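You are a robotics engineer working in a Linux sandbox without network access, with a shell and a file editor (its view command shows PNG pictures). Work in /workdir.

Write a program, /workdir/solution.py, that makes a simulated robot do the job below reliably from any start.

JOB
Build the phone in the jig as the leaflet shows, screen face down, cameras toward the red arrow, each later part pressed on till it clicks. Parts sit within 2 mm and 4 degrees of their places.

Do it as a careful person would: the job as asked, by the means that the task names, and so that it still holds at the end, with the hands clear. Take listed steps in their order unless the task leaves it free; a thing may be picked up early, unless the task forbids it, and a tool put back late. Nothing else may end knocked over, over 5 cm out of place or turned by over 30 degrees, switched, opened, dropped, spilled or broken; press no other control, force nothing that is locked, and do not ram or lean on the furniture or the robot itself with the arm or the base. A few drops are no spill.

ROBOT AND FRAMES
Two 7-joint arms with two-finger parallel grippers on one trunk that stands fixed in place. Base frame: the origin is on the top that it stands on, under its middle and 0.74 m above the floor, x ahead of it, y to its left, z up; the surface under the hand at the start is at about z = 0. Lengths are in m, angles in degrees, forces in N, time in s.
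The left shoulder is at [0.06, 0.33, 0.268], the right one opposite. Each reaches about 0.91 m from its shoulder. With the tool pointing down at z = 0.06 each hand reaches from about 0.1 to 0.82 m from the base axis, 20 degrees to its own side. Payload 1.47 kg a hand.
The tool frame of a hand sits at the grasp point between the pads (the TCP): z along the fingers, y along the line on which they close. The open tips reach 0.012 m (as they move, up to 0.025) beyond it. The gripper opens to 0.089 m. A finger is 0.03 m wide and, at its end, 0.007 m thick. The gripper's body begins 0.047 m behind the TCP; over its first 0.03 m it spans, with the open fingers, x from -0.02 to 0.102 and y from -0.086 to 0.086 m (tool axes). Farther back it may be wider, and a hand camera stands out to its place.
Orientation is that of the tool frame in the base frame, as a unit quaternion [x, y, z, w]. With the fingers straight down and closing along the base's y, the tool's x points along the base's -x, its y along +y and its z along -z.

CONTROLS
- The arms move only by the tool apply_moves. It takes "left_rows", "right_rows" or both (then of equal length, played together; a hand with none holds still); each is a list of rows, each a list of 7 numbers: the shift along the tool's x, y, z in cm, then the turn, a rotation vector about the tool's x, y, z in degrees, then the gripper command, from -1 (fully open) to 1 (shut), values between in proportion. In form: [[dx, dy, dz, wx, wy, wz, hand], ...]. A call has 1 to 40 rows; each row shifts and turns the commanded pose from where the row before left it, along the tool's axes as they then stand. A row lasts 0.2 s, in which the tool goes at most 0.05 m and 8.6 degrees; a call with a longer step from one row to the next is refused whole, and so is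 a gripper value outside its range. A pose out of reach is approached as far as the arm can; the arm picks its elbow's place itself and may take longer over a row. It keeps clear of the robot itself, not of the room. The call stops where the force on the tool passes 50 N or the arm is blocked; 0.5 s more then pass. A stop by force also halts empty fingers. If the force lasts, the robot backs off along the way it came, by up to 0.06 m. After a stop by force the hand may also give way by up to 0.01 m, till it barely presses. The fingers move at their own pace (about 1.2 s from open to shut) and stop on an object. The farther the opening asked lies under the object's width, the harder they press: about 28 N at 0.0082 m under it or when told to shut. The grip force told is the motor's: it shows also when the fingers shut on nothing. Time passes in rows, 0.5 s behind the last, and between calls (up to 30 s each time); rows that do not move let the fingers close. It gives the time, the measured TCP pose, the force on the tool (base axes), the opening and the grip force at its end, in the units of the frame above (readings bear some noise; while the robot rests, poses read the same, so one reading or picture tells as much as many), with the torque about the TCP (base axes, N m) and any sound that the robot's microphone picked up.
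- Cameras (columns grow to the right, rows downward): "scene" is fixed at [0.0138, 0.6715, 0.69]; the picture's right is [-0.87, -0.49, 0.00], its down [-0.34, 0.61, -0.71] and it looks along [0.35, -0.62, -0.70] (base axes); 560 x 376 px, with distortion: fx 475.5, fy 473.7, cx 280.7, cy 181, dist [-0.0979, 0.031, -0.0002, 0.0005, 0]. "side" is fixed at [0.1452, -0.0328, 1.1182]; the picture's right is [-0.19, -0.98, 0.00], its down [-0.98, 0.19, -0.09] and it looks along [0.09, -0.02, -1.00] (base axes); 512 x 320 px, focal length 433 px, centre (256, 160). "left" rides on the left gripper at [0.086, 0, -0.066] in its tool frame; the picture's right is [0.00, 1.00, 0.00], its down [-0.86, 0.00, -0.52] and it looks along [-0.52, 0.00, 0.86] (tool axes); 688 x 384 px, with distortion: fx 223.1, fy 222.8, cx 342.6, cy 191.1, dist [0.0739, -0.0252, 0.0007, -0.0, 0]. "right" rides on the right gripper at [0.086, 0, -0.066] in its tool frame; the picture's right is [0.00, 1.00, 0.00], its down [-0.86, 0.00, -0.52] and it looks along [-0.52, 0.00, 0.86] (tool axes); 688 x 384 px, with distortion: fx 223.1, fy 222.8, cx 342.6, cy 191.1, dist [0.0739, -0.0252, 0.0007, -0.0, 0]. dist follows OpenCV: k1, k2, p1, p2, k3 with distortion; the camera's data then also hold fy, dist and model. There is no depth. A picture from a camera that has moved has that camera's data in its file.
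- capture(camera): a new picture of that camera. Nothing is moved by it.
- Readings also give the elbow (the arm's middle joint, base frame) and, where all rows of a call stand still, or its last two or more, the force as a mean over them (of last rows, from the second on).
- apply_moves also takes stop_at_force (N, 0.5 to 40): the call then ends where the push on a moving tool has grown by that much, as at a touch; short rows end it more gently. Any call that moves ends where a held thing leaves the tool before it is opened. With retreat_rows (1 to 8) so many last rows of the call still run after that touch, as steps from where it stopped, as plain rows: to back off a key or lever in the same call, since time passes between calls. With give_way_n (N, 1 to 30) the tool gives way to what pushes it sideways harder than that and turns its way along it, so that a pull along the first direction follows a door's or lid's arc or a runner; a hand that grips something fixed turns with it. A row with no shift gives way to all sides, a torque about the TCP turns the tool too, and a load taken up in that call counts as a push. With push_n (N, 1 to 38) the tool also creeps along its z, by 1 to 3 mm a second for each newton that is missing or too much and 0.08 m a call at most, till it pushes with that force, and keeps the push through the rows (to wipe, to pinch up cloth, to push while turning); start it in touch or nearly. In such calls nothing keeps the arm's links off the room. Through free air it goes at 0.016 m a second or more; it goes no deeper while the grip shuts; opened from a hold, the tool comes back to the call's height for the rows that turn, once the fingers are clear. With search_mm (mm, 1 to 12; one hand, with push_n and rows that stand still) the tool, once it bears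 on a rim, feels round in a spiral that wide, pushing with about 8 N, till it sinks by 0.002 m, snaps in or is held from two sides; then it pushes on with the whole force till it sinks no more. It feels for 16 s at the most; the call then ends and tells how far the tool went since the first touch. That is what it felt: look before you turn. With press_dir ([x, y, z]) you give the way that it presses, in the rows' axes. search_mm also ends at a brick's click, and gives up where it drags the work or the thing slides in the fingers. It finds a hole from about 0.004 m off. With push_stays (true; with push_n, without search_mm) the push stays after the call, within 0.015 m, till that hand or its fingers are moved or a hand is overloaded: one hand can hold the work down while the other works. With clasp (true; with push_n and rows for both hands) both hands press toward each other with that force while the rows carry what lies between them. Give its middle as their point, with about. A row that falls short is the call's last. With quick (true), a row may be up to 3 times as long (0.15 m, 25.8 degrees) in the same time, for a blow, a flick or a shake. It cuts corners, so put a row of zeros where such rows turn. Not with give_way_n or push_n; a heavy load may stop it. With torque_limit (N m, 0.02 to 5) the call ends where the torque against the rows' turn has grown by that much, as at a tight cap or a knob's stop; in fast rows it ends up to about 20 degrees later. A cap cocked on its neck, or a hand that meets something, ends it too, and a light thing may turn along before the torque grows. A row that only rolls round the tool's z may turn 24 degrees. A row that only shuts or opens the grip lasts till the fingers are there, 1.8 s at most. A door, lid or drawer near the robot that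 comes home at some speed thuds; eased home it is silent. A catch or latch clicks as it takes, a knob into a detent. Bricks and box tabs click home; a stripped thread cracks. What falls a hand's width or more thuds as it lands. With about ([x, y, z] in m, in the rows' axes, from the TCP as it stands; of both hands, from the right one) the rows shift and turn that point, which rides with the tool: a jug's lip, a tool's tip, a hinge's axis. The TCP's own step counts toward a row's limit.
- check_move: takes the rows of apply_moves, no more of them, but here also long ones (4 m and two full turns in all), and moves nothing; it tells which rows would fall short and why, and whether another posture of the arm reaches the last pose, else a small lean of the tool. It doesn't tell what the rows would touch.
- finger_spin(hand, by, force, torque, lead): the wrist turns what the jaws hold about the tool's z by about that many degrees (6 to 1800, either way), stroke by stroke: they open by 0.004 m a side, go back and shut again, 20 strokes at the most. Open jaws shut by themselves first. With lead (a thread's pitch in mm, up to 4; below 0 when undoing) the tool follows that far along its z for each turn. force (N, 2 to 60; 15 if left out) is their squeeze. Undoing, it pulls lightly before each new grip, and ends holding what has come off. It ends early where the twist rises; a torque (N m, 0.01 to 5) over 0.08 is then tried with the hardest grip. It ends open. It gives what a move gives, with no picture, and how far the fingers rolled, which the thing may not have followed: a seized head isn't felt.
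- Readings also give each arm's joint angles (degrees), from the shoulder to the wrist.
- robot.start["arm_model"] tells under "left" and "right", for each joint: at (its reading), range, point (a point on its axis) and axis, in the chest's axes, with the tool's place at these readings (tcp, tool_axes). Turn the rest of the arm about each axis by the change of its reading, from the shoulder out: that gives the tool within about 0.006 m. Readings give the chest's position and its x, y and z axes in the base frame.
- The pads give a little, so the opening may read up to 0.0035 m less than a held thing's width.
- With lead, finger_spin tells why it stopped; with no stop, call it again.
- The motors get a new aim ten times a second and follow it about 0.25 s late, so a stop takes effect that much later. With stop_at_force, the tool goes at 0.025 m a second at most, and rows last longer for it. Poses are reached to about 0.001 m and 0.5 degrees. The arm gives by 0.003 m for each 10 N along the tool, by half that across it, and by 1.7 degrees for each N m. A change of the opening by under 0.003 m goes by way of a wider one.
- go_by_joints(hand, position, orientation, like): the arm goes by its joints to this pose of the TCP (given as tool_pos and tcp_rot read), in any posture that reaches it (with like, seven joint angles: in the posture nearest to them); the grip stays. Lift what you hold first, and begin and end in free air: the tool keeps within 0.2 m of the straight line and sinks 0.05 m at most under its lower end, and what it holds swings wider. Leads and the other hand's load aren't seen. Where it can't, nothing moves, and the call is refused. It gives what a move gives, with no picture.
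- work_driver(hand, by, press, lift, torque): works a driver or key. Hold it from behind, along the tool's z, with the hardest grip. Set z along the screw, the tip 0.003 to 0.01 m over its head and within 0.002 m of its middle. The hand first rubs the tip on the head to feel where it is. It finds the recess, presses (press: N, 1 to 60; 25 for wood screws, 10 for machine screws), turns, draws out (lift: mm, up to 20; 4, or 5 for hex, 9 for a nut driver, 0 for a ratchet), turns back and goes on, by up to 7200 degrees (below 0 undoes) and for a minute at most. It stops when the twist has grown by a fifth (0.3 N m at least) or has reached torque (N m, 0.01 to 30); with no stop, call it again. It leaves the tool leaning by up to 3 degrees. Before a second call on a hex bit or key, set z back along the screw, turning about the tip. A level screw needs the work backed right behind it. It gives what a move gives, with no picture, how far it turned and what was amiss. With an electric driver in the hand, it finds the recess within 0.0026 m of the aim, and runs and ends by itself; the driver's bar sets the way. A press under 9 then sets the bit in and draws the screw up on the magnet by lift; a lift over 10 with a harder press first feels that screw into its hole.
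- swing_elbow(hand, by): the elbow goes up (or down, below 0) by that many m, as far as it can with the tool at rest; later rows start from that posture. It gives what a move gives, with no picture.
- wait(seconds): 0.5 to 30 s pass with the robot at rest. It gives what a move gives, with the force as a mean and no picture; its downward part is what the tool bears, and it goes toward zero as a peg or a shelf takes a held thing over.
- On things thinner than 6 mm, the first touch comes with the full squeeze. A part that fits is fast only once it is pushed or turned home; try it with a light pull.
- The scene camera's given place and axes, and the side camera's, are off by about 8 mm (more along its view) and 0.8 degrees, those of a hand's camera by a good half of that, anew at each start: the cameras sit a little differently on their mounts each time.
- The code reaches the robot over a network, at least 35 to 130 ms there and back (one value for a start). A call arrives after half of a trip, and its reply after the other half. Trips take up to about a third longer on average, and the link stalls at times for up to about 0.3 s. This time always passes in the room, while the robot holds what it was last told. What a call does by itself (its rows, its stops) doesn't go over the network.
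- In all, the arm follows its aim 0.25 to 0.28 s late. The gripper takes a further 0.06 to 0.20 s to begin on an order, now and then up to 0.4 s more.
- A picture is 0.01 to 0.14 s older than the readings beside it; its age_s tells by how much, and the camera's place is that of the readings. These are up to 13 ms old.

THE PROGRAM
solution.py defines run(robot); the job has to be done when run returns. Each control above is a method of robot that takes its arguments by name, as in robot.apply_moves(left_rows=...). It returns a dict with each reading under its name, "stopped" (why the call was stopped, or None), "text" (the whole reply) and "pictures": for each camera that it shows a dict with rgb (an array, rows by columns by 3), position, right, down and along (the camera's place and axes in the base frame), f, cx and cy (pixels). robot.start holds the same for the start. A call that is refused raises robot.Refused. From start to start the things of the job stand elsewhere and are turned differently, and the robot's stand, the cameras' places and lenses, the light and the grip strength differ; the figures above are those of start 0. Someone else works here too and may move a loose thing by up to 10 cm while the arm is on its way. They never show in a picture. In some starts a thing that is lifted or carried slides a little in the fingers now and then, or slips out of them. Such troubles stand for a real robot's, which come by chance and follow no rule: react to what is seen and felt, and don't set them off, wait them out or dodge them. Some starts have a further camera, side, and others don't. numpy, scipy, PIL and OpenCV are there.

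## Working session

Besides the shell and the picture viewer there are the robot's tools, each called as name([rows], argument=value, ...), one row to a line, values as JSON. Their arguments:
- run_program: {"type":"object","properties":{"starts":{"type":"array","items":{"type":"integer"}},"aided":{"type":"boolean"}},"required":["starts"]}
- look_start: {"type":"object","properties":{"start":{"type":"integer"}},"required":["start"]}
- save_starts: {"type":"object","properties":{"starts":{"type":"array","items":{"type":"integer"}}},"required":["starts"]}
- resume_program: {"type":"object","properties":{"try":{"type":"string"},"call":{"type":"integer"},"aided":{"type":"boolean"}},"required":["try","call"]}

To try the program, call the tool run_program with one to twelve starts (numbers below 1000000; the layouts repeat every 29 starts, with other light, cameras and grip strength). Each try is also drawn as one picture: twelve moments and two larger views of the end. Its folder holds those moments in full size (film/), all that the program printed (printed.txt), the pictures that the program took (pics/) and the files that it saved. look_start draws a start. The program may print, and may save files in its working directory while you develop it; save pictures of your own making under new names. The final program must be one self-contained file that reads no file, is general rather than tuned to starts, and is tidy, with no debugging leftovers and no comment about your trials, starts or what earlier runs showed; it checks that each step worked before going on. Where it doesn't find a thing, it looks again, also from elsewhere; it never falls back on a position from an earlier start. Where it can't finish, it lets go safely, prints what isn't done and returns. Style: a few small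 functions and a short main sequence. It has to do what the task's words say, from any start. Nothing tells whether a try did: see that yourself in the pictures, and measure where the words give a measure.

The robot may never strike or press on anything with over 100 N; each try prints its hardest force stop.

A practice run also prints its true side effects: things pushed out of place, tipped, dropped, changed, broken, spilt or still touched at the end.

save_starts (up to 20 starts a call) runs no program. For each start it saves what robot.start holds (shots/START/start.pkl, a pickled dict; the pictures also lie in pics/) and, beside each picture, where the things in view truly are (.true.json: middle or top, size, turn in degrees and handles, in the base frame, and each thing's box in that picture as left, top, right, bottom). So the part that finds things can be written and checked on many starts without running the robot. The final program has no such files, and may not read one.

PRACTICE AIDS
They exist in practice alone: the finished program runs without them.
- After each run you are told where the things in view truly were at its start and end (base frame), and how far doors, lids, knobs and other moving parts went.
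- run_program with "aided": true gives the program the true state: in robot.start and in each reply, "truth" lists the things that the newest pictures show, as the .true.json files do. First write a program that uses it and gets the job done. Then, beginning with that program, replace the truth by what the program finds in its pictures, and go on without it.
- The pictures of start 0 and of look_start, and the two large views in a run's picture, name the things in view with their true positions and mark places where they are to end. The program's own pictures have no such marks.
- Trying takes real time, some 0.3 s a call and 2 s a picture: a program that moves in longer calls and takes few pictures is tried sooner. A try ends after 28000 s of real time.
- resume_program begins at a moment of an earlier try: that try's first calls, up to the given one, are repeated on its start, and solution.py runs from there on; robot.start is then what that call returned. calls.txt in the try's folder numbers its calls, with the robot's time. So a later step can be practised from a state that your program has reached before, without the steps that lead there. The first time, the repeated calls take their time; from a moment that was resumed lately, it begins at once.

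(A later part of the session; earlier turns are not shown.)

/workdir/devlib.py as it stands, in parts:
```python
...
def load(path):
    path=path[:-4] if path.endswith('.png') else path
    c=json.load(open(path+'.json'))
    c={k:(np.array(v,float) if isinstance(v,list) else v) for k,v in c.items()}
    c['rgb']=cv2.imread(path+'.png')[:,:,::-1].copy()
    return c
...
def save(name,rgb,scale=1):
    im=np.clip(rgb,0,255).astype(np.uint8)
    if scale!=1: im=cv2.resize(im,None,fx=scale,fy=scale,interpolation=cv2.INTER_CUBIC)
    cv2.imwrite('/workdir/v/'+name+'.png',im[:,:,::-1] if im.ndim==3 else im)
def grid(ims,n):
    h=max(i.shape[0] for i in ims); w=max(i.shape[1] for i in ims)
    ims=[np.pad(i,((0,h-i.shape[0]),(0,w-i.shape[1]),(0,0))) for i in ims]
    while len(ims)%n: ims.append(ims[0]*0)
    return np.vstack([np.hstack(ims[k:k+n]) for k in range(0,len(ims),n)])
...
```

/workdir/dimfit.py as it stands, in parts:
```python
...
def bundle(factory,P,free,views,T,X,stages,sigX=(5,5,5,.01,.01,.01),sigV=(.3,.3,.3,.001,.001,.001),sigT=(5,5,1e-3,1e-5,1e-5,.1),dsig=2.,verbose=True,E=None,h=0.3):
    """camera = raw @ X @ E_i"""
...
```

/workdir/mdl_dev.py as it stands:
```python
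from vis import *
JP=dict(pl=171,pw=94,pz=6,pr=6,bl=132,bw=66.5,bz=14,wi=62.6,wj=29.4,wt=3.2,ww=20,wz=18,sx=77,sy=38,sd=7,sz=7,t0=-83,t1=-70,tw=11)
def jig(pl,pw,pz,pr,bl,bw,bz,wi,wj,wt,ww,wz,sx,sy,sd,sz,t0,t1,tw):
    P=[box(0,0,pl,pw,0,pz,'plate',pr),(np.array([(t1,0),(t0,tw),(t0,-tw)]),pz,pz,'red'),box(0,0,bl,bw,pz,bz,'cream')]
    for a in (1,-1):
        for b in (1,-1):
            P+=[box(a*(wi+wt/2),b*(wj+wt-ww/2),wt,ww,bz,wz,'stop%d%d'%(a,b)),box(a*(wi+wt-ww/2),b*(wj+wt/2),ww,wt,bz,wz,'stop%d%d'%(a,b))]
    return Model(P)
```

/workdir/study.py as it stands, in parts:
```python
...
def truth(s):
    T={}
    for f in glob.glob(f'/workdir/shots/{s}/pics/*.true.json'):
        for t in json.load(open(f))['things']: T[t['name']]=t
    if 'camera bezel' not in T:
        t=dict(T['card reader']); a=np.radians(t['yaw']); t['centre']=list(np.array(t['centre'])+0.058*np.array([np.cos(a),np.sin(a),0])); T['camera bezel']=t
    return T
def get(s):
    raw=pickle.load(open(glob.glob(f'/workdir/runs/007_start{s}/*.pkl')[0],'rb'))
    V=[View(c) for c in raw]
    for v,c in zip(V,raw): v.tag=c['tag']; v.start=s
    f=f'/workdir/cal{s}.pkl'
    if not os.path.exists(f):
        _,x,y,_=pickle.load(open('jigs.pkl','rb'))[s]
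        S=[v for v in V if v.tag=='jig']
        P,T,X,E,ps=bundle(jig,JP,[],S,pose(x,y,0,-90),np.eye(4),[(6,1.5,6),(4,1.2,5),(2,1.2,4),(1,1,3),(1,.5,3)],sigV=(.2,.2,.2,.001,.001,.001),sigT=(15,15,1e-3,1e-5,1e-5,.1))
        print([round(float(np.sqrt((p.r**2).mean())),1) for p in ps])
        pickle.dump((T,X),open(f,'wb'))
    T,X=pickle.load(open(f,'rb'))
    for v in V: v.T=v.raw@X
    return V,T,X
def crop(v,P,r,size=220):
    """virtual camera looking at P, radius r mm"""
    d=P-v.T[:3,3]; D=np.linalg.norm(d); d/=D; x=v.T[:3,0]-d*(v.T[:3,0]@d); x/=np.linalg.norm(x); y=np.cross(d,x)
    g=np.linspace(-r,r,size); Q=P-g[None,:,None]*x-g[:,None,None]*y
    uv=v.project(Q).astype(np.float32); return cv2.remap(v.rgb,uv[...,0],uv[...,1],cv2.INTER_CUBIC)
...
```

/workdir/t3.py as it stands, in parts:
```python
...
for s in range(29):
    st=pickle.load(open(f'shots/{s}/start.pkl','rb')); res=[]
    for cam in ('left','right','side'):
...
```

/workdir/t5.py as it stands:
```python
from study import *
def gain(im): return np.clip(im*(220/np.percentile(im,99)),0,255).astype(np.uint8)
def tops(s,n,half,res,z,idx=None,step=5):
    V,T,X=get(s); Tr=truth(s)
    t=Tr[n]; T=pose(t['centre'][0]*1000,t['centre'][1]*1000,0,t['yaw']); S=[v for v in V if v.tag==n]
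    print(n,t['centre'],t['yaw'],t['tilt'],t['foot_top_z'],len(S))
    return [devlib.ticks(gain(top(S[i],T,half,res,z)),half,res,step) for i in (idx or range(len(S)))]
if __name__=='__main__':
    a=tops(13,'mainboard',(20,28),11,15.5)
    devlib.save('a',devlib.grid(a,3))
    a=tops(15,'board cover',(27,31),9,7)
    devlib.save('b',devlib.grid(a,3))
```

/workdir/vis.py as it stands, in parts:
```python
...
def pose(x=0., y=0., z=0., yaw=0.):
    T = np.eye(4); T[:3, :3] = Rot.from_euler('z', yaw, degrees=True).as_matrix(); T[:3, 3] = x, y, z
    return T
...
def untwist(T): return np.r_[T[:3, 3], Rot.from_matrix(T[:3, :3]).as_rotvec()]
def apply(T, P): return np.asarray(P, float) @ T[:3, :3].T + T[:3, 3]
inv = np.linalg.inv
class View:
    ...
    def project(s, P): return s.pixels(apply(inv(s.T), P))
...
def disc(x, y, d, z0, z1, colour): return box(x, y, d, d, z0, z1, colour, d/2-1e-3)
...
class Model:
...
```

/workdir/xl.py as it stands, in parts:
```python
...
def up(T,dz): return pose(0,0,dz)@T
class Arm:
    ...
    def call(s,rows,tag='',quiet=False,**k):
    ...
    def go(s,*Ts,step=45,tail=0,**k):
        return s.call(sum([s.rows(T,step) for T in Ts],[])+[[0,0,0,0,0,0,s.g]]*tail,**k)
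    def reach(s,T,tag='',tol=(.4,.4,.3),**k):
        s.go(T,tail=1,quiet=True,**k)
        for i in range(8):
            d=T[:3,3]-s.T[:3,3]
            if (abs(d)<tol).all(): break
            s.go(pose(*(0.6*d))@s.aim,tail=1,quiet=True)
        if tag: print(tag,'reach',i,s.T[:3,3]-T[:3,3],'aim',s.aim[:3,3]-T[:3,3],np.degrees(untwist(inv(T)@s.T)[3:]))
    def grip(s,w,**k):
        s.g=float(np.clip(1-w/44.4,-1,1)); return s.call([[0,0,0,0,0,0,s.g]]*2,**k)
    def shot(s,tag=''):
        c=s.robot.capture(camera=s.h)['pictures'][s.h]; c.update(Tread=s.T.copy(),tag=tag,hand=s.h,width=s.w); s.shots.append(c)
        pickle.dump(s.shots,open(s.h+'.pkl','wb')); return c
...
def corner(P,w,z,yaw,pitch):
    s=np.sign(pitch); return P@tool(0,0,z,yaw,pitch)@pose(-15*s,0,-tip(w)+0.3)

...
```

```bash
cd /workdir; cat > t8.py <<'E'
from t5 import *
rows=[]
for s,names in ((13,['earpiece','loudspeaker','zoom camera']),(12,['selfie camera','wide camera','headphone socket']),(15,['vibration motor','port board','chip shield'])):
    V,T,X=get(s); Tr=truth(s)
    for n in names:
        t=Tr[n]; ims=[gain(crop(v,np.array(t['centre'])*1000,max(t['size'])*500+3.5,180)) for v in V if v.tag==n]
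        rows+=(ims+[ims[0]*0]*6)[:6]
devlib.save('a',devlib.grid(rows,6))
c=devlib.load('runs/004_start0/pics/048_left.png'); devlib.save('b',gain(c['rgb'][150:230,240:440][::-1,::-1]),5)
E
python t8.py
```

```text
(no output)
```

View /workdir/v/a.png

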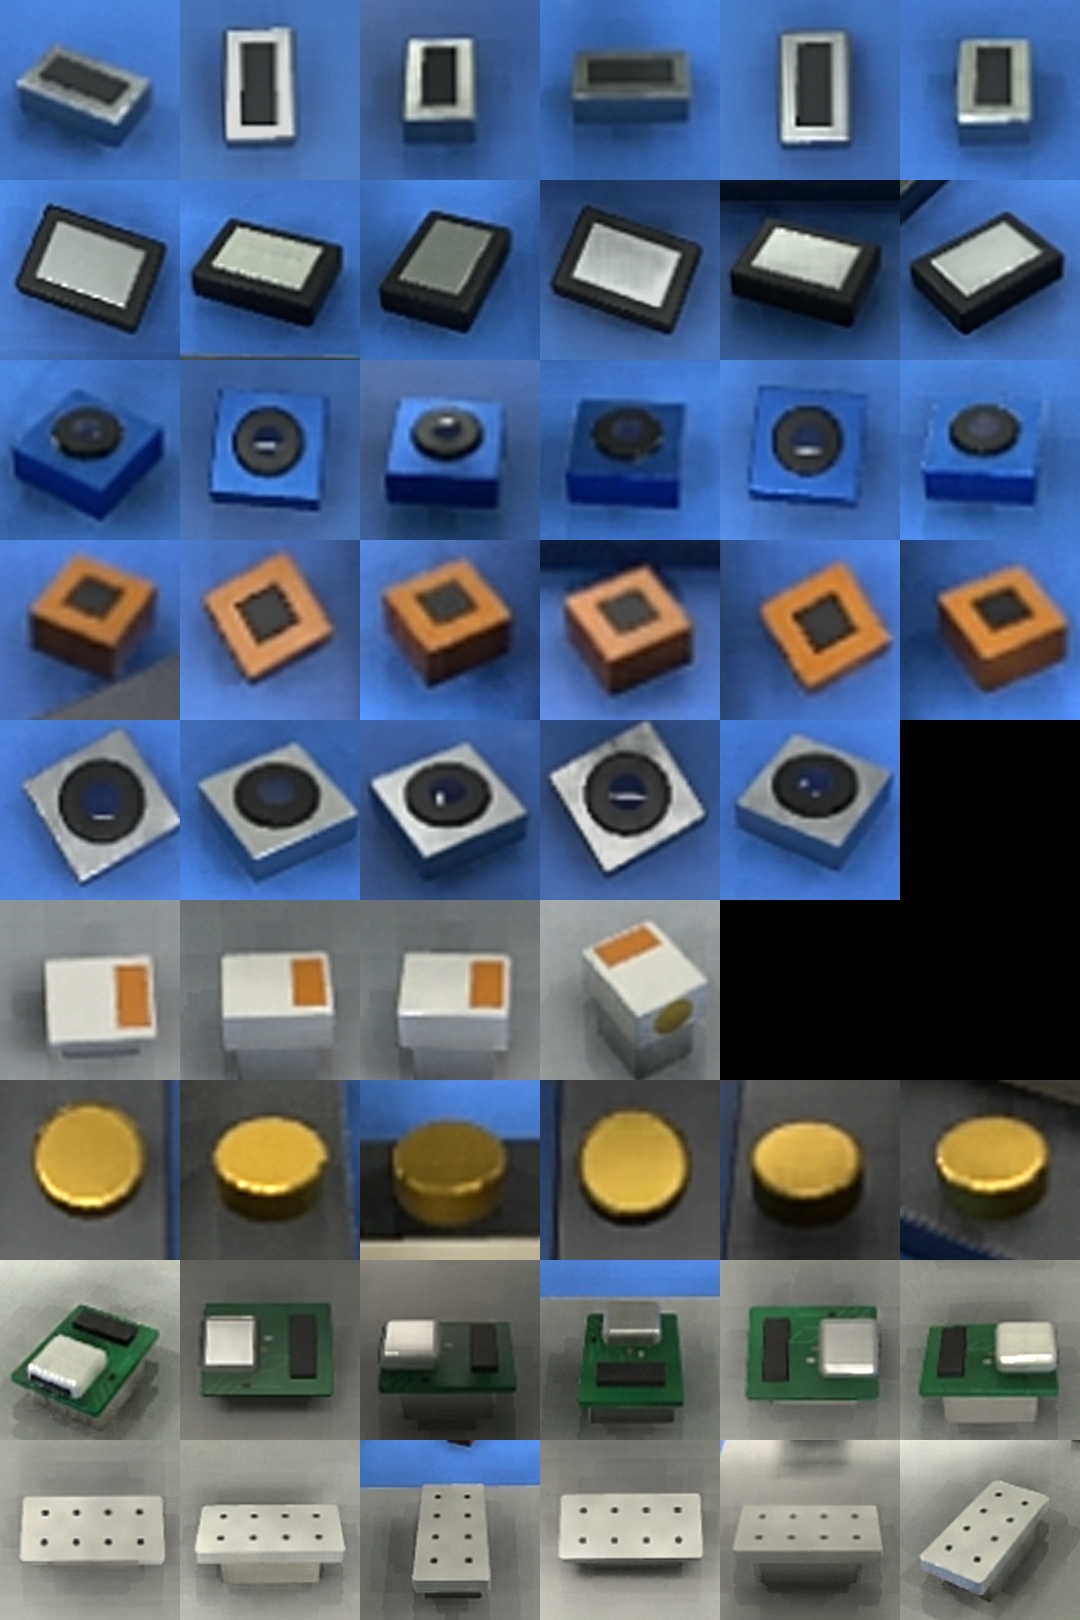

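View /workdir/v/b.png

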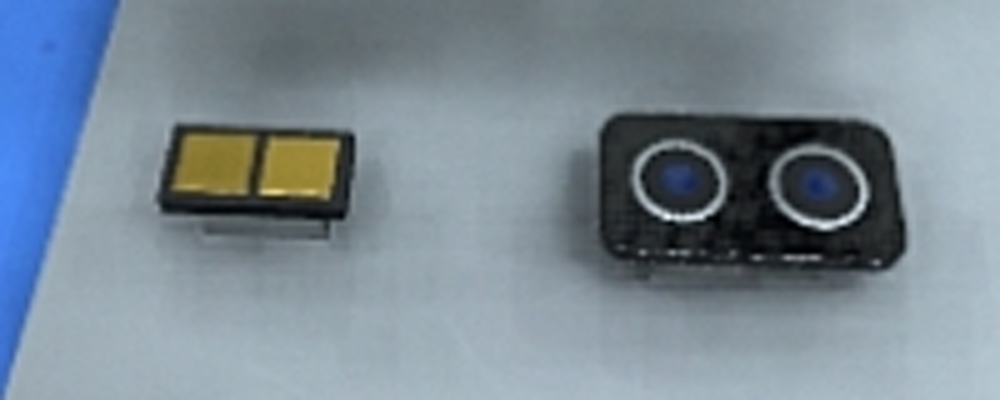

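```bash
cd /workdir; cat > t9.py <<'E'
import devlib,pickle,json,glob
from vis import *
from study import truth
Js=pickle.load(open('jigs.pkl','rb')); out=[]
for s in range(29):
    st=pickle.load(open(f'shots/{s}/start.pkl','rb')); v=View(st['pictures']['side']); _,jx,jy,_=Js[s]; k=4.2
    Y,X=np.meshgrid(jy+700-np.arange(300)*k,jx+500-np.arange(200)*k)
    uv=v.project(np.stack([X,Y,X*0],-1)).astype(np.float32); im=cv2.remap(v.rgb,uv[...,0],uv[...,1],cv2.INTER_LINEAR)
    for t in truth(s).values(): cv2.circle(im,(int((jy+700-t['centre'][1]*1000)/k),int((jx+500-t['centre'][0]*1000)/k)),3,(255,0,255),1)
    cv2.putText(im,str(s),(3,14),0,.5,(255,255,0),1); out.append(im)
devlib.save('a',devlib.grid(out,5))
E
python t9.py
```

```text
(no output)
```

View /workdir/v/a.png

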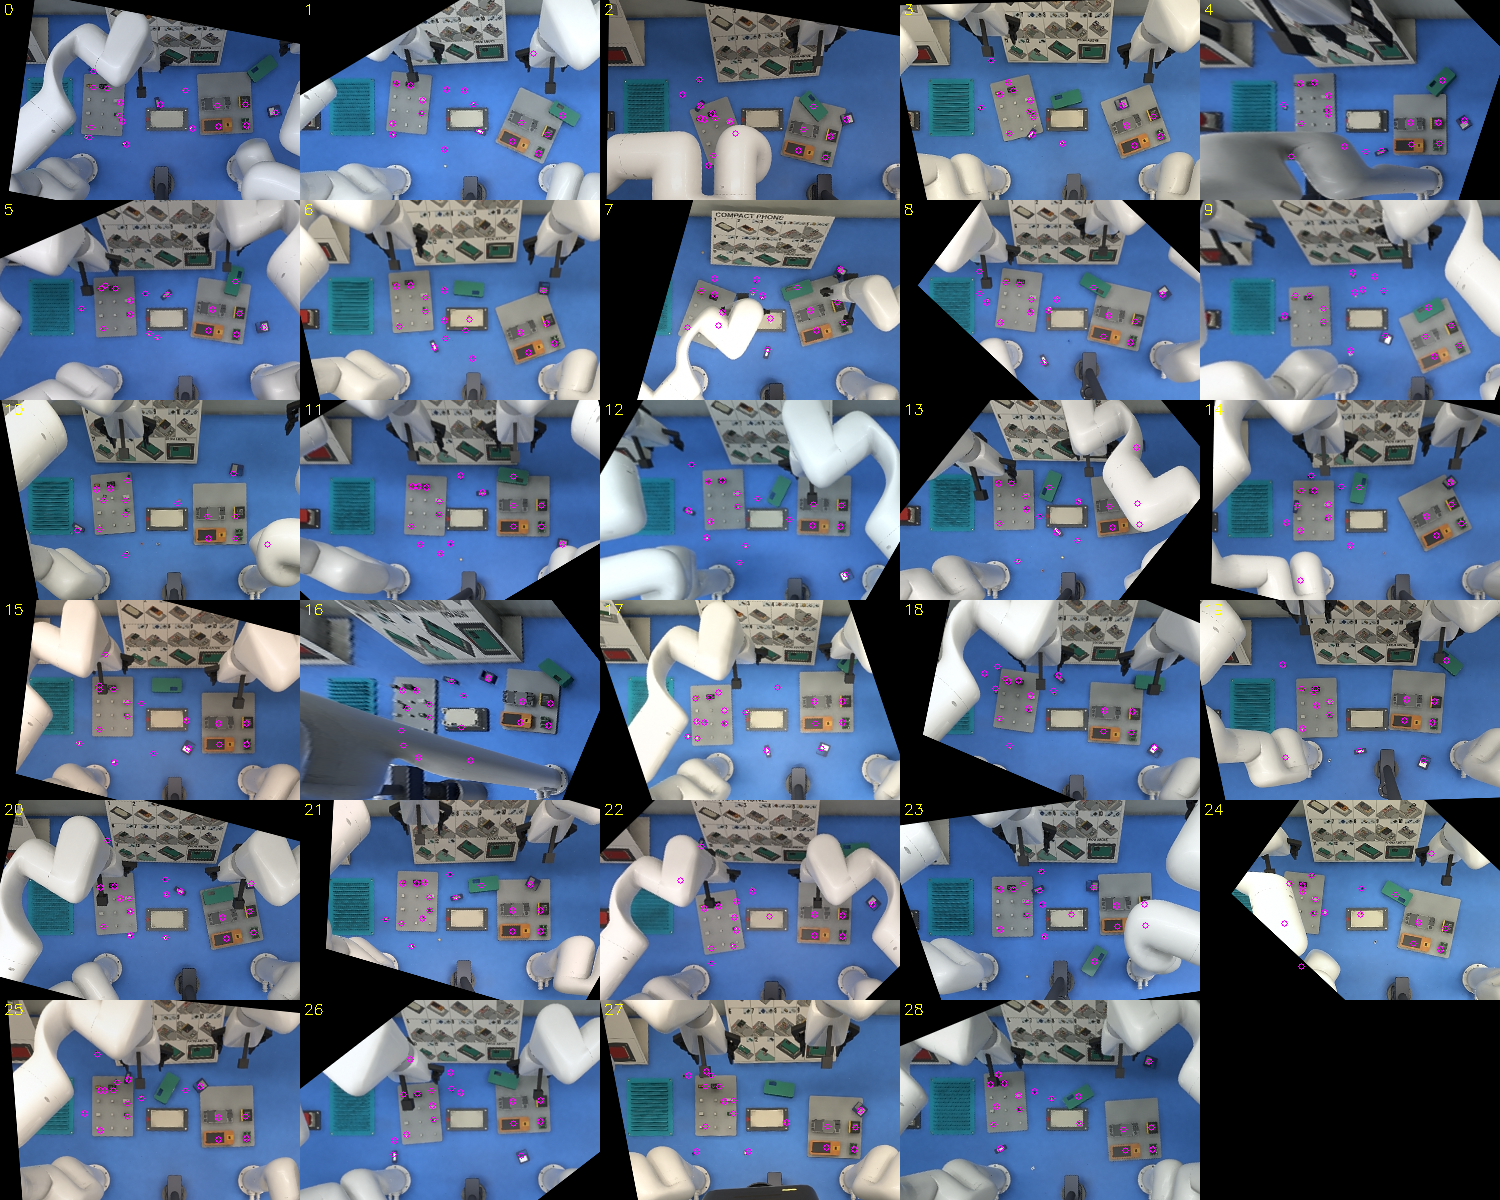

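```bash
cd /workdir; cat > t10.py <<'E'
from study import *
import sys
def plain(lx,ly,h,dx,dy,ox,r=0.): return Model([box(0,0,lx,ly,0,h,'a',r),box(ox,0,dx,dy,h,h,'b')])
def cam(l,h,d,h2): return Model([box(0,0,l,l,0,h,'a'),disc(0,0,d,h,h2,'b')])
def motor(d,h): return Model([disc(0,0,d,0,h,'a')])
def port(lx,ly,h,ux,ul,uw,uh,cx,cl,cw,ch): return Model([box(0,0,lx,ly,0,h,'a'),box(ux,0,ul,uw,h,uh,'b'),box(cx,0,cl,cw,h,ch,'c')])
def shield(lx,ly,h,px,py,d): return Model([box(0,0,lx,ly,0,h,'a',1)]+[disc(i*px,j*py,d,h,h,'b') for i in (-1.5,-.5,.5,1.5) for j in (-.5,.5)])
jobs=[(13,'earpiece',plain,dict(lx=8,ly=13,h=4,dx=4,dy=10,ox=0)),(13,'loudspeaker',plain,dict(lx=18,ly=13,h=5,dx=12,dy=9,ox=0)),
(13,'zoom camera',cam,dict(l=11,h=3.8,d=7.5,h2=4.3)),(12,'wide camera',cam,dict(l=13,h=3.8,d=9.5,h2=4.3)),(12,'selfie camera',plain,dict(lx=8,ly=8,h=4.6,dx=3.6,dy=3.6,ox=0)),
(12,'headphone socket',plain,dict(lx=10,ly=8,h=5,dx=3,dy=6,ox=3)),(15,'vibration motor',motor,dict(d=9,h=4)),
(15,'port board',port,dict(lx=20,ly=15,h=1.5,ux=5.7,ul=8,uw=9,uh=4.6,cx=-5.5,cl=4,cw=10,ch=2.6)),(15,'chip shield',shield,dict(lx=27,ly=13,h=3,px=6,py=6,d=1.4))]
for s,n,f,P in jobs:
    V,T,X=get(s); t=truth(s)[n]; S=[v for v in V if v.tag==n]
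    T0=pose(t['centre'][0]*1000,t['centre'][1]*1000,t['foot_top_z'][0]*1000,t['yaw'])
    kw=dict(sigX=(1e-3,)*3+(1e-6,)*3,sigV=(1,1,1,.001,.001,.001),sigT=(1,1,.01,1e-5,1e-5,.1),verbose=False,h=.2)
    P1,T1,_,E,ps=bundle(f,P,[],S,T0,X,[(1,1.2,4)],**kw)
    P1,T1,_,E,ps=bundle(f,P,list(P),S,T1,X,[(1,.6,8)],E=E,**kw)
    print(n,{k:round(float(v),2) for k,v in P1.items()},T1[:3,3],np.degrees(untwist(T1)[5]).round(1),'E',np.std([e[:2,3] for e in E],0),t['foot_top_z'])
E
time python t10.py
```

```text
earpiece {'lx': 7.18, 'ly': 12.62, 'h': 4.22, 'dx': 4.05, 'dy': 9.71, 'ox': 0.03} [215.525 -20.836  -0.002] 91.5 E [0.215 0.623] [0.0, 0.004]
loudspeaker {'lx': 17.83, 'ly': 12.71, 'h': 4.72, 'dx': 13.08, 'dy': 8.54, 'ox': -0.06} [378.732 -23.238  -0.003] -110.1 E [0.191 0.284] [0.0, 0.005]
zoom camera {'l': 10.64, 'h': 4.17, 'd': 6.95, 'h2': 5.19} [315.911 140.032  -0.001] -94.1 E [0.106 0.235] [0.0, 0.004]
wide camera {'l': 12.84, 'h': 4.27, 'd': 9.76, 'h2': 4.97} [396.432 166.526  -0.   ] 120.5 E [0.253 0.207] [0.0, 0.004]
selfie camera {'lx': 7.75, 'ly': 7.8, 'h': 4.6, 'dx': 3.94, 'dy': 3.95, 'ox': 0.01} [310.522  32.388  -0.   ] -150.2 E [0.132 0.113] [0.0, 0.005]
headphone socket {'lx': 10.19, 'ly': 7.96, 'h': 4.67, 'dx': 3.03, 'dy': 6.14, 'ox': 3.1} [300.897 363.232  12.999] -86.8 E [0.779 0.803] [0.013, 0.018]
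vibration motor {'d': 9.61, 'h': 3.73} [311.995 -51.109   6.001] -31.0 E [0.207 0.313] [0.006, 0.01]
port board {'lx': 19.56, 'ly': 14.74, 'h': 1.59, 'ux': 5.42, 'ul': 7.85, 'uw': 8.41, 'uh': 4.23, 'cx': -5.48, 'cl': 3.77, 'cw': 9.74, 'ch': 3.04} [328.609 198.391  12.999] -90.1 E [0.406 0.439] [0.013, 0.018]
chip shield {'lx': 27.74, 'ly': 13.31, 'h': 3.29, 'px': 6.22, 'py': 6.17, 'd': 1.15} [384.603 198.827  12.998] -89.9 E [0.211 0.276] [0.013, 0.016]
real	0m22.000s
user	0m38.593s
sys	0m1.120s
```

```bash
cd /workdir; cat >> xl.py <<'E'
def heard(r): return ' '.join(l[7:] for l in r['text'].split('\n') if l.startswith('heard'))
def scan(A,P,G,offs,force=3):
    for o in offs:
        T=P@pose(*o[:2],0,o[2])@G; A.go(up(T,8),quiet=True); A.reach(up(T,3),tol=(.3,.3,1))
        a=(inv(P)@A.T@inv(G))[:3,3]
        r=A.go(up(A.aim,-6),step=1,stop_at_force=1.5,quiet=True); h=heard(r); b=(inv(P)@A.T@inv(G))[:3,3]
        r=A.call([[0,0,0,0,0,0,A.g]]*4,push_n=force,press_dir=[float(v) for v in -A.T[2,:3]],quiet=True); c=(inv(P)@A.T@inv(G))[:3,3]
        print(o,a,b,h,c,heard(r),A.F,A.w)
        A.aim=A.T.copy()
        if h or heard(r): return True
        A.go(up(A.aim,6),quiet=True)
E
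cat > solution.py <<'E'
import sys; sys.path.insert(0,'/workdir')
from xl import *
def run(robot):
    J,X=pickle.load(open('/workdir/cal13.pkl','rb')); B=pose(-.14,.32); J=B@J
    A=Arm(robot,'right',(0,0,0)); A.grip(14,quiet=True)
    P=B@pose(215.5,-20.8,0,-88.5)
    G=corner(P,7.5,1.6,90,-30); A.go(up(G,60),up(G,15),quiet=True); A.reach(G,step=4,tag='g'); A.grip(2.5,tag='shut'); G=inv(P)@A.T; print(apply(G,[-15,0,25])); G=pose(-apply(G,[-15,0,25])[0])@G
    A.go(up(A.aim,40),quiet=True); A.shot('held'); A.go(up(J@pose(-52.8,0,17.8)@G,30),quiet=True)
    scan(A,J@pose(-52.8,0,17.8),G,[(d,0,0) for d in (2.4,2,1.6,1.3,1,.7,.4,0)])
    A.shot('in'); A.grip(11,tag='open'); A.go(up(A.aim,20),tag='up'); A.grip(60,quiet=True); A.shot('done')
E
```

```text
(no output)
```

resume_program(try="010_start13", call=38)

```text
start 13: the program ran to its end; ended at 116 s after 66 calls; force stops 0; side effects: none; picture: runs/017_start13/film.png
truly, at the start (base frame, m): touch screen middle [0.269, -0.166, 0.014], turned -83.0 degrees; phone chassis middle [0.358, -0.155, 0.015], turned -83.0 degrees; headphone socket middle [0.286, 0.309, 0.016], turned -89.0 degrees; earpiece middle [0.216, -0.02, 0.002], turned 91.0 degrees; port board middle [0.344, 0.195, 0.015], turned -89.0 degrees; loudspeaker middle [0.379, -0.023, 0.002], turned -110.0 degrees; mainboard middle [0.283, -0.282, 0.015], turned -83.0 degrees; wide camera middle [0.125, 0.233, 0.002], turned 162.0 degrees; zoom camera middle [0.316, 0.14, 0.002], turned -94.0 degrees; chip shield middle [0.4, 0.196, 0.015], turned -89.0 degrees; card reader middle [0.454, 0.313, 0.015], turned -89.0 degrees; pouch battery middle [0.372, -0.271, 0.016], turned -83.0 degrees; board cover middle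 [0.607, -0.27, 0.004], turned -177.0 degrees; speaker cover middle [0.25, 0.067, 0.006], turned -46.0 degrees; back shell middle [0.437, 0.098, 0.006], turned -21.0 degrees; camera bezel middle [0.455, 0.255, 0.015], turned -89.0 degrees
truly, at the end (base frame, m): touch screen middle [0.313, 0.03, 0.015], turned -90.0 degrees; phone chassis middle [0.313, 0.03, 0.018], turned -90.0 degrees; headphone socket middle [0.286, 0.309, 0.016], turned -89.0 degrees; earpiece middle [0.313, 0.083, 0.02], turned 90.0 degrees; port board middle [0.344, 0.195, 0.015], turned -89.0 degrees; loudspeaker middle [0.379, -0.023, 0.002], turned -110.0 degrees; vibration motor middle [0.14, 0.048, 0.002], turned 66.0 degrees; mainboard middle [0.283, -0.282, 0.015], turned -83.0 degrees; wide camera middle [0.125, 0.233, 0.002], turned 162.0 degrees; zoom camera middle [0.316, 0.14, 0.002], turned -94.0 degrees; chip shield middle [0.4, 0.196, 0.015], turned -89.0 degrees; card reader middle [0.454, 0.313, 0.015], turned -89.0 degrees; pouch battery middle [0.372, -0.271, 0.016], turned -83.0 degrees; board cover middle [0.607, -0.27, 0.004], turned -177.0 degrees; speaker cover middle [0.25, 0.067, 0.006], turned -46.0 degrees; back shell middle [0.437, 0.098, 0.006], turned -21.0 degrees
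g reach 7 [ 0.26  0.69 -0.61] aim [ 0.71  0.1  -0.1 ] [-0.14  0.13 -0.08]
shut at [215.1 -19.8  30.1] e [-0.45  0.6  -0.51] F [ 0.7 -0.6  0. ] M [0.02, 0.0, 0.01] w 8.1 f 24  
[-0.77  0.18  0.95]
(2.4, 0, 0) [ 2.62 -0.05  3.1 ] [1.52 0.55 1.5 ]  [1.82 0.75 1.1 ]  [-0.1 -0.5  5.1] 8.1
(2, 0, 0) [ 2.1  -0.25  2.4 ] [1.96 0.05 1.5 ]  [ 1.66 -0.15  1.2 ]  [-0.3  0.5  3.4] 8.1
(1.6, 0, 0) [ 1.65 -0.15  3.  ] [0.91 0.15 1.5 ]  [0.98 0.18 1.  ]  [0.3 0.9 4.5] 8.1
(1.3, 0, 0) [1.38 0.01 2.4 ] [ 0.96 -0.29  1.4 ]  [ 1.38 -0.58  1.  ]  [0.8 2.1 2.6] 8.1
(1, 0, 0) [0.86 0.22 2.5 ] [0.86 0.42 1.4 ]  [0.59 0.42 1.  ]  [-0.5  1.1  4. ] 8.1
(0.7, 0, 0) [ 0.83 -0.28  2.3 ] [ 0.39 -0.18  1.1 ]  [-0.13  0.32  0.6 ] snap [-0.9  1.7  2.1] 8.1
open at [313.3  82.   47.2] e [ 0.3 -0.6 -1.3] F [0.1 1.4 1. ] M [0.06, 0.02, 0.0] w 11.7 f 1  
up at [312.6  81.3  66.4] e [-0.43 -1.27 -2.08] F [-0.5  0.4 -0.4] M [0.02, 0.01, -0.01] w 11.2 f 0
```

```bash
cd /workdir; cat > solution.py <<'E'
import sys; sys.path.insert(0,'/workdir')
from xl import *
def run(robot):
    J,X=pickle.load(open('/workdir/cal13.pkl','rb')); B=pose(-.14,.32); J=B@J
    A=Arm(robot,'right',(0,0,0)); A.grip(14,quiet=True)
    P=B@pose(215.5,-20.8,0,-88.5)
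    G=corner(P,7.5,1.6,90,-30); A.go(up(G,60),up(G,15),quiet=True); A.reach(G,step=4,tag='g'); A.grip(2.5,tag='shut'); G=inv(P)@A.T; G=pose(-apply(G,[-15,0,25])[0])@G
    P=J@pose(-52.8,0,17.8); A.go(up(A.aim,40),quiet=True); A.go(up(P@G,30),quiet=True)
    for o in ((1.2,0.8),(-1,-1),(0,1.4),(-1.3,0)):
        T=P@pose(*o)@G; A.go(up(T,8),quiet=True); A.reach(up(T,3),tol=(.4,.4,1))
        r=A.go(up(A.aim,-6),step=1,stop_at_force=1.5,quiet=True); print(o,(inv(P)@A.T@inv(G))[:3,3],heard(r)); t=r['time']
        r=A.call([[0,0,0,0,0,0,A.g]]*2,push_n=3,search_mm=2,press_dir=[float(v) for v in -A.T[2,:3]],quiet=True)
        print((inv(P)@A.T@inv(G))[:3,3],A.F,A.w,r['time']-t,[l for l in r['text'].split('\n') if not re.match('(left|right)(_| joints allow)|chest|time',l)])
        A.aim=A.T.copy(); r=A.go(up(A.aim,8),step=1,tag='pull'); A.shot()
        if A.f<5: break
E
```

```text
(no output)
```

resume_program(try="010_start13", call=38)

```text
start 13: the program ran to its end; ended at 118 s after 49 calls; force stops 0; side effects: cp chassis is still touched; cp earpiece is still touched; picture: runs/018_start13/film.png
truly, at the start (base frame, m): touch screen middle [0.269, -0.166, 0.014], turned -83.0 degrees; phone chassis middle [0.358, -0.155, 0.015], turned -83.0 degrees; headphone socket middle [0.286, 0.309, 0.016], turned -89.0 degrees; earpiece middle [0.216, -0.02, 0.002], turned 91.0 degrees; port board middle [0.344, 0.195, 0.015], turned -89.0 degrees; loudspeaker middle [0.379, -0.023, 0.002], turned -110.0 degrees; mainboard middle [0.283, -0.282, 0.015], turned -83.0 degrees; wide camera middle [0.125, 0.233, 0.002], turned 162.0 degrees; zoom camera middle [0.316, 0.14, 0.002], turned -94.0 degrees; chip shield middle [0.4, 0.196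, 0.015], turned -89.0 degrees; card reader middle [0.454, 0.313, 0.015], turned -89.0 degrees; pouch battery middle [0.372, -0.271, 0.016], turned -83.0 degrees; board cover middle [0.607, -0.27, 0.004], turned -177.0 degrees; speaker cover middle [0.25, 0.067, 0.006], turned -46.0 degrees; back shell middle [0.437, 0.098, 0.006], turned -21.0 degrees; camera bezel middle [0.455, 0.255, 0.015], turned -89.0 degrees
truly, at the end (base frame, m): touch screen middle [0.313, 0.03, 0.022], turned -90.0 degrees; phone chassis middle [0.313, 0.03, 0.025], turned -90.0 degrees; headphone socket middle [0.286, 0.309, 0.016], turned -89.0 degrees; earpiece middle [0.312, 0.084, 0.027], turned 90.0 degrees; port board middle [0.344, 0.195, 0.015], turned -89.0 degrees; loudspeaker middle [0.379, -0.023, 0.002], turned -110.0 degrees; vibration motor middle [0.14, 0.048, 0.002], turned 66.0 degrees; mainboard middle [0.283, -0.282, 0.015], turned -83.0 degrees; wide camera middle [0.125, 0.233, 0.002], turned 162.0 degrees; zoom camera middle [0.316, 0.14, 0.002], turned -94.0 degrees; chip shield middle [0.4, 0.196, 0.015], turned -89.0 degrees; card reader middle [0.454, 0.313, 0.015], turned -89.0 degrees; pouch battery middle [0.372, -0.271, 0.016], turned -83.0 degrees; board cover middle [0.607, -0.27, 0.004], turned -177.0 degrees; speaker cover middle [0.25, 0.067, 0.006], turned -46.0 degrees; back shell middle [0.437, 0.098, 0.006], turned -21.0 degrees
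g reach 7 [ 0.16  0.19 -0.71] aim [ 0.58 -0.31 -0.13] [-0.31  0.13  0.11]
shut at [215.  -20.3  30. ] e [-0.43  0.5  -0.57] F [ 0.2  0.6 -0.3] M [-0.01, -0.03, 0.01] w 8.1 f 23  
(1.2, 0.8) [0.22 1.1  1.6 ] 
[-0.18  0.5   0.7 ] [-0.6  1.2  0.9] 8.1 2.5 ['the right tool went since the first touch: [-0.0005, 0.0005, -0.0005]', 'heard: snap', 'stopped in row 2 (right hand): it sank and bears again, or is held from two sides; the commanded pose is now the measured one']
pull at [313.6  82.   56.5] e [ 0.36 -0.57  0.02] F [ 0.2 -0.3 -0.5] M [0.02, -0.03, -0.01] w 8.1 f 23  ['heard: pop']
(-1, -1) [-0.98 -0.94  1.2 ] 
[-1.13 -0.84  0.7 ] [-0.1  0.1  0.2] 8.1 1.5 ['the right tool went since the first touch: [0.0001, -0.0002, -0.0002]', 'heard: snap', 'stopped in row 2 (right hand): it sank and bears again, or is held from two sides; the commanded pose is now the measured one']
pull at [311.2  83.7  55.9] e [-0.62  0.11 -0.58] F [-0.1  0.6  0. ] M [0.01, -0.01, 0.01] w 8.1 f 24  ['heard: pop']
(0, 1.4) [-0.4  0.3  0.7] snap
[-1.08  0.05  0.1 ] [ 0.4 -0.3  0.5] 8.1 11.100000000000009 ['the right tool went since the first touch: [-0.0005, 0.0008, 0.0]', 'stopped in row 2 (right hand): it sank and bears again, or is held from two sides; the commanded pose is now the measured one']
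pull at [312.   83.9  55.9] e [-0.47  0.15  0.02] F [-0.2 -0.5 -1. ] M [0.06, 0.0, 0.01] w 8.1 f 24  
(-1.3, 0) [-1.58  0.49  2.9 ] 
[-0.38 -0.41 -0.1 ] [0.8 1.3 0.4] 9.2 6.5 ['the right tool went since the first touch: [-0.0007, -0.0011, -0.003]', 'stopped in row 2 (right hand): it sank and bears again, or is held from two sides; the commanded pose is now the measured one']
pull at [311.8  83.3  54.6] e [-0.29  0.53 -1.08] F [-0.4 -0.3 -0.5] M [0.03, -0.01, 0.07] w 9.2 f 18
```

```bash
cd /workdir; python - <<'E'
import pickle,numpy as np
np.set_printoptions(suppress=True,precision=3,linewidth=200)
st=pickle.load(open('shots/0/start.pkl','rb'))
print([k for k in st if k!='pictures'])
m=st['arm_model']['left']
for k,v in m.items():
    if k=='joints':
        for j in v: print(j)
    else: print(k,v)
for s in range(0,29):
    st=pickle.load(open(f'shots/{s}/start.pkl','rb'))
    print(s,np.round(np.array(st['left_tool_pos'])*1000).astype(int),np.round(np.array(st['right_tool_pos'])*1000).astype(int),st['left_tcp_rot'][:2],st['left_joint angles'][6],st['right_joint angles'][6],len(st['pictures']),end=' | ' if s%2==0 else '\n')
E
grep -n "would fall short" -m3 -r runs/006_start0/printed.txt | cut -c1-500
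```

```text
['stopped', 'text', 'time', 'left_tool_pos', 'left_tcp_rot', 'left_force', 'left_torque', 'left_grip_width', 'left_gripper_force', 'left_joint angles', 'left_elbow', 'right_tool_pos', 'right_tcp_rot', 'right_force', 'right_torque', 'right_grip_width', 'right_gripper_force', 'right_joint angles', 'right_elbow', 'chest position', 'chest axes', 'arm_model']
at [40.36, -8.38, 0.57, 114.26, 0.08, 74.12, -139.08]
range [[-175.0, 175.0], [-116.0, 118.0], [-175.0, 175.0], [-3.0, 181.0], [-175.0, 175.0], [-95.0, 178.0], [-175.0, 175.0]]
point [[0.06, 0.33, 0.0], [0.06, 0.33, 0.0], [0.0274, 0.3577, 0.2899], [0.0667, 0.3236, 0.2976], [0.3316, 0.094, 0.2784], [0.3316, 0.094, 0.2784], [0.3891, 0.0442, 0.1814]]
axis [[0.0, 0.0, -1.0], [0.6476, 0.762, 0.0], [0.1111, -0.0944, -0.9893], [0.655, 0.7556, 0.0014], [-0.727, 0.6297, 0.2736], [0.6547, 0.7559, 0.0001], [0.0, 0.0, 1.0]]
slides [False, False, False, False, False, False, False]
tcp [0.3891, 0.0442, 0.0316]
tool_axes [[-1.0, -0.0003, 0.0], [-0.0003, 1.0, 0.0], [0.0, 0.0, -1.0]]
0 [389  44 300] [ 453 -441  263] [0.0, 1.0] -139.1 152.0 4 | 1 [447 118 263] [ 385 -257  348] [0.0, 1.0] -150.1 -139.1 4
2 [ 68 731 317] [455  86 283] [0.0, 1.0] 91.6 -132.5 4 | 3 [469 224 285] [ 406 -223  261] [0.0, 1.0] -151.8 -137.8 4
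4 [390 -29 311] [ 340 -476  349] [0.0, 1.0] -132.5 140.3 4 | 5 [391 248 296] [ 476 -132  240] [-0.001, 1.0] -157.8 -154.7 4
6 [415 205 276] [ 401 -231  264] [0.0, 1.0] -155.3 -137.8 4 | 7 [358 160 324] [ 424 -186  248] [0.0, 1.0] -138.1 -138.9 4
8 [342 312 349] [463  -7 250] [0.0, 1.0] -137.9 -139.7 4 | 9 [479 447 319] [462 -20 334] [0.0, 1.0] 159.8 -141.5 4
10 [442 137 274] [ 452 -377  314] [0.0, 1.0] -151.4 157.6 4 | 11 [449 111 240] [ 428 -176  268] [-0.001, 1.0] -150.7 -139.5 4
12 [508 394 244] [381 -89 345] [0.0, 1.0] 153.5 -141.5 4 | 13 [356 162 327] [ 449 -113  255] [0.0, 1.0] -141.5 -150.9 4
14 [387 254 318] [386 -69 343] [0.0, 1.0] -133.9 -141.5 4 | 15 [411 212 280] [ 361 -152  329] [0.0, 1.0] -155.7 -138.7 4
16 [460  50 219] [ 350 -303  349] [0.0, 1.0] -144.4 -137.4 4 | 17 [424 184 292] [ 444 -130  282] [0.0, 1.0] -154.1 -149.0 4
18 [369 130 336] [ 359 -156  335] [0.0, 1.0] -140.8 -139.1 4 | 19 [456 241 299] [ 371 -124  312] [0.0, 1.0] -150.8 -141.9 4
20 [385 257 349] [380 -97 315] [0.0, 1.0] -148.2 -140.5 4 | 21 [442 136 281] [ 408 -217  254] [0.0, 1.0] -151.1 -138.2 4
22 [435 158 258] [ 436 -154  268] [-0.001, 1.0] -152.7 -141.1 4 | 23 [385  71 288] [ 442 -434  326] [0.0, 1.0] -141.2 149.4 4
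24 [471 411 280] [454 -92 264] [0.0, 1.0] 159.9 -149.1 4 | 25 [379  98 315] [ 456 -181  271] [0.0, 1.0] -142.2 -132.0 4
26 [371 126 343] [ 415 -206  263] [0.0, 1.0] -138.5 -138.2 4 | 27 [355 166 327] [ 368 -135  339] [0.0, 1.0] -138.1 -138.7 4
28 [420 194 275] [ 433 -164  304] [0.0, 1.0] -154.6 -140.4 4 | 105:{'stopped': None, 'text': "left hand would fall short: row 1, 2, 3 (row 1: the arm would meet the robot's body; short by 0.039 m and 0.0 degrees; no clear posture reaches the last pose from here)", 'left hand would fall short': "row 1, 2, 3 (row 1: the arm would meet the robot's body; short by 0.039 m and 0.0 degrees; no clear posture reaches the last pose from here)", 'pictures': {}} 0.5570197105407715
106:{'stopped': None, 'text': 'left hand would fall short: row 1 (row 1: joint 2, 7 at its end (1 is at the shoulder); short by 0.001 m and 69.0 degrees; another posture of the arm reaches the last pose)', 'left hand would fall short': 'row 1 (row 1: joint 2, 7 at its end (1 is at the shoulder); short by 0.001 m and 69.0 degrees; another posture of the arm reaches the last pose)', 'pictures': {}}
```

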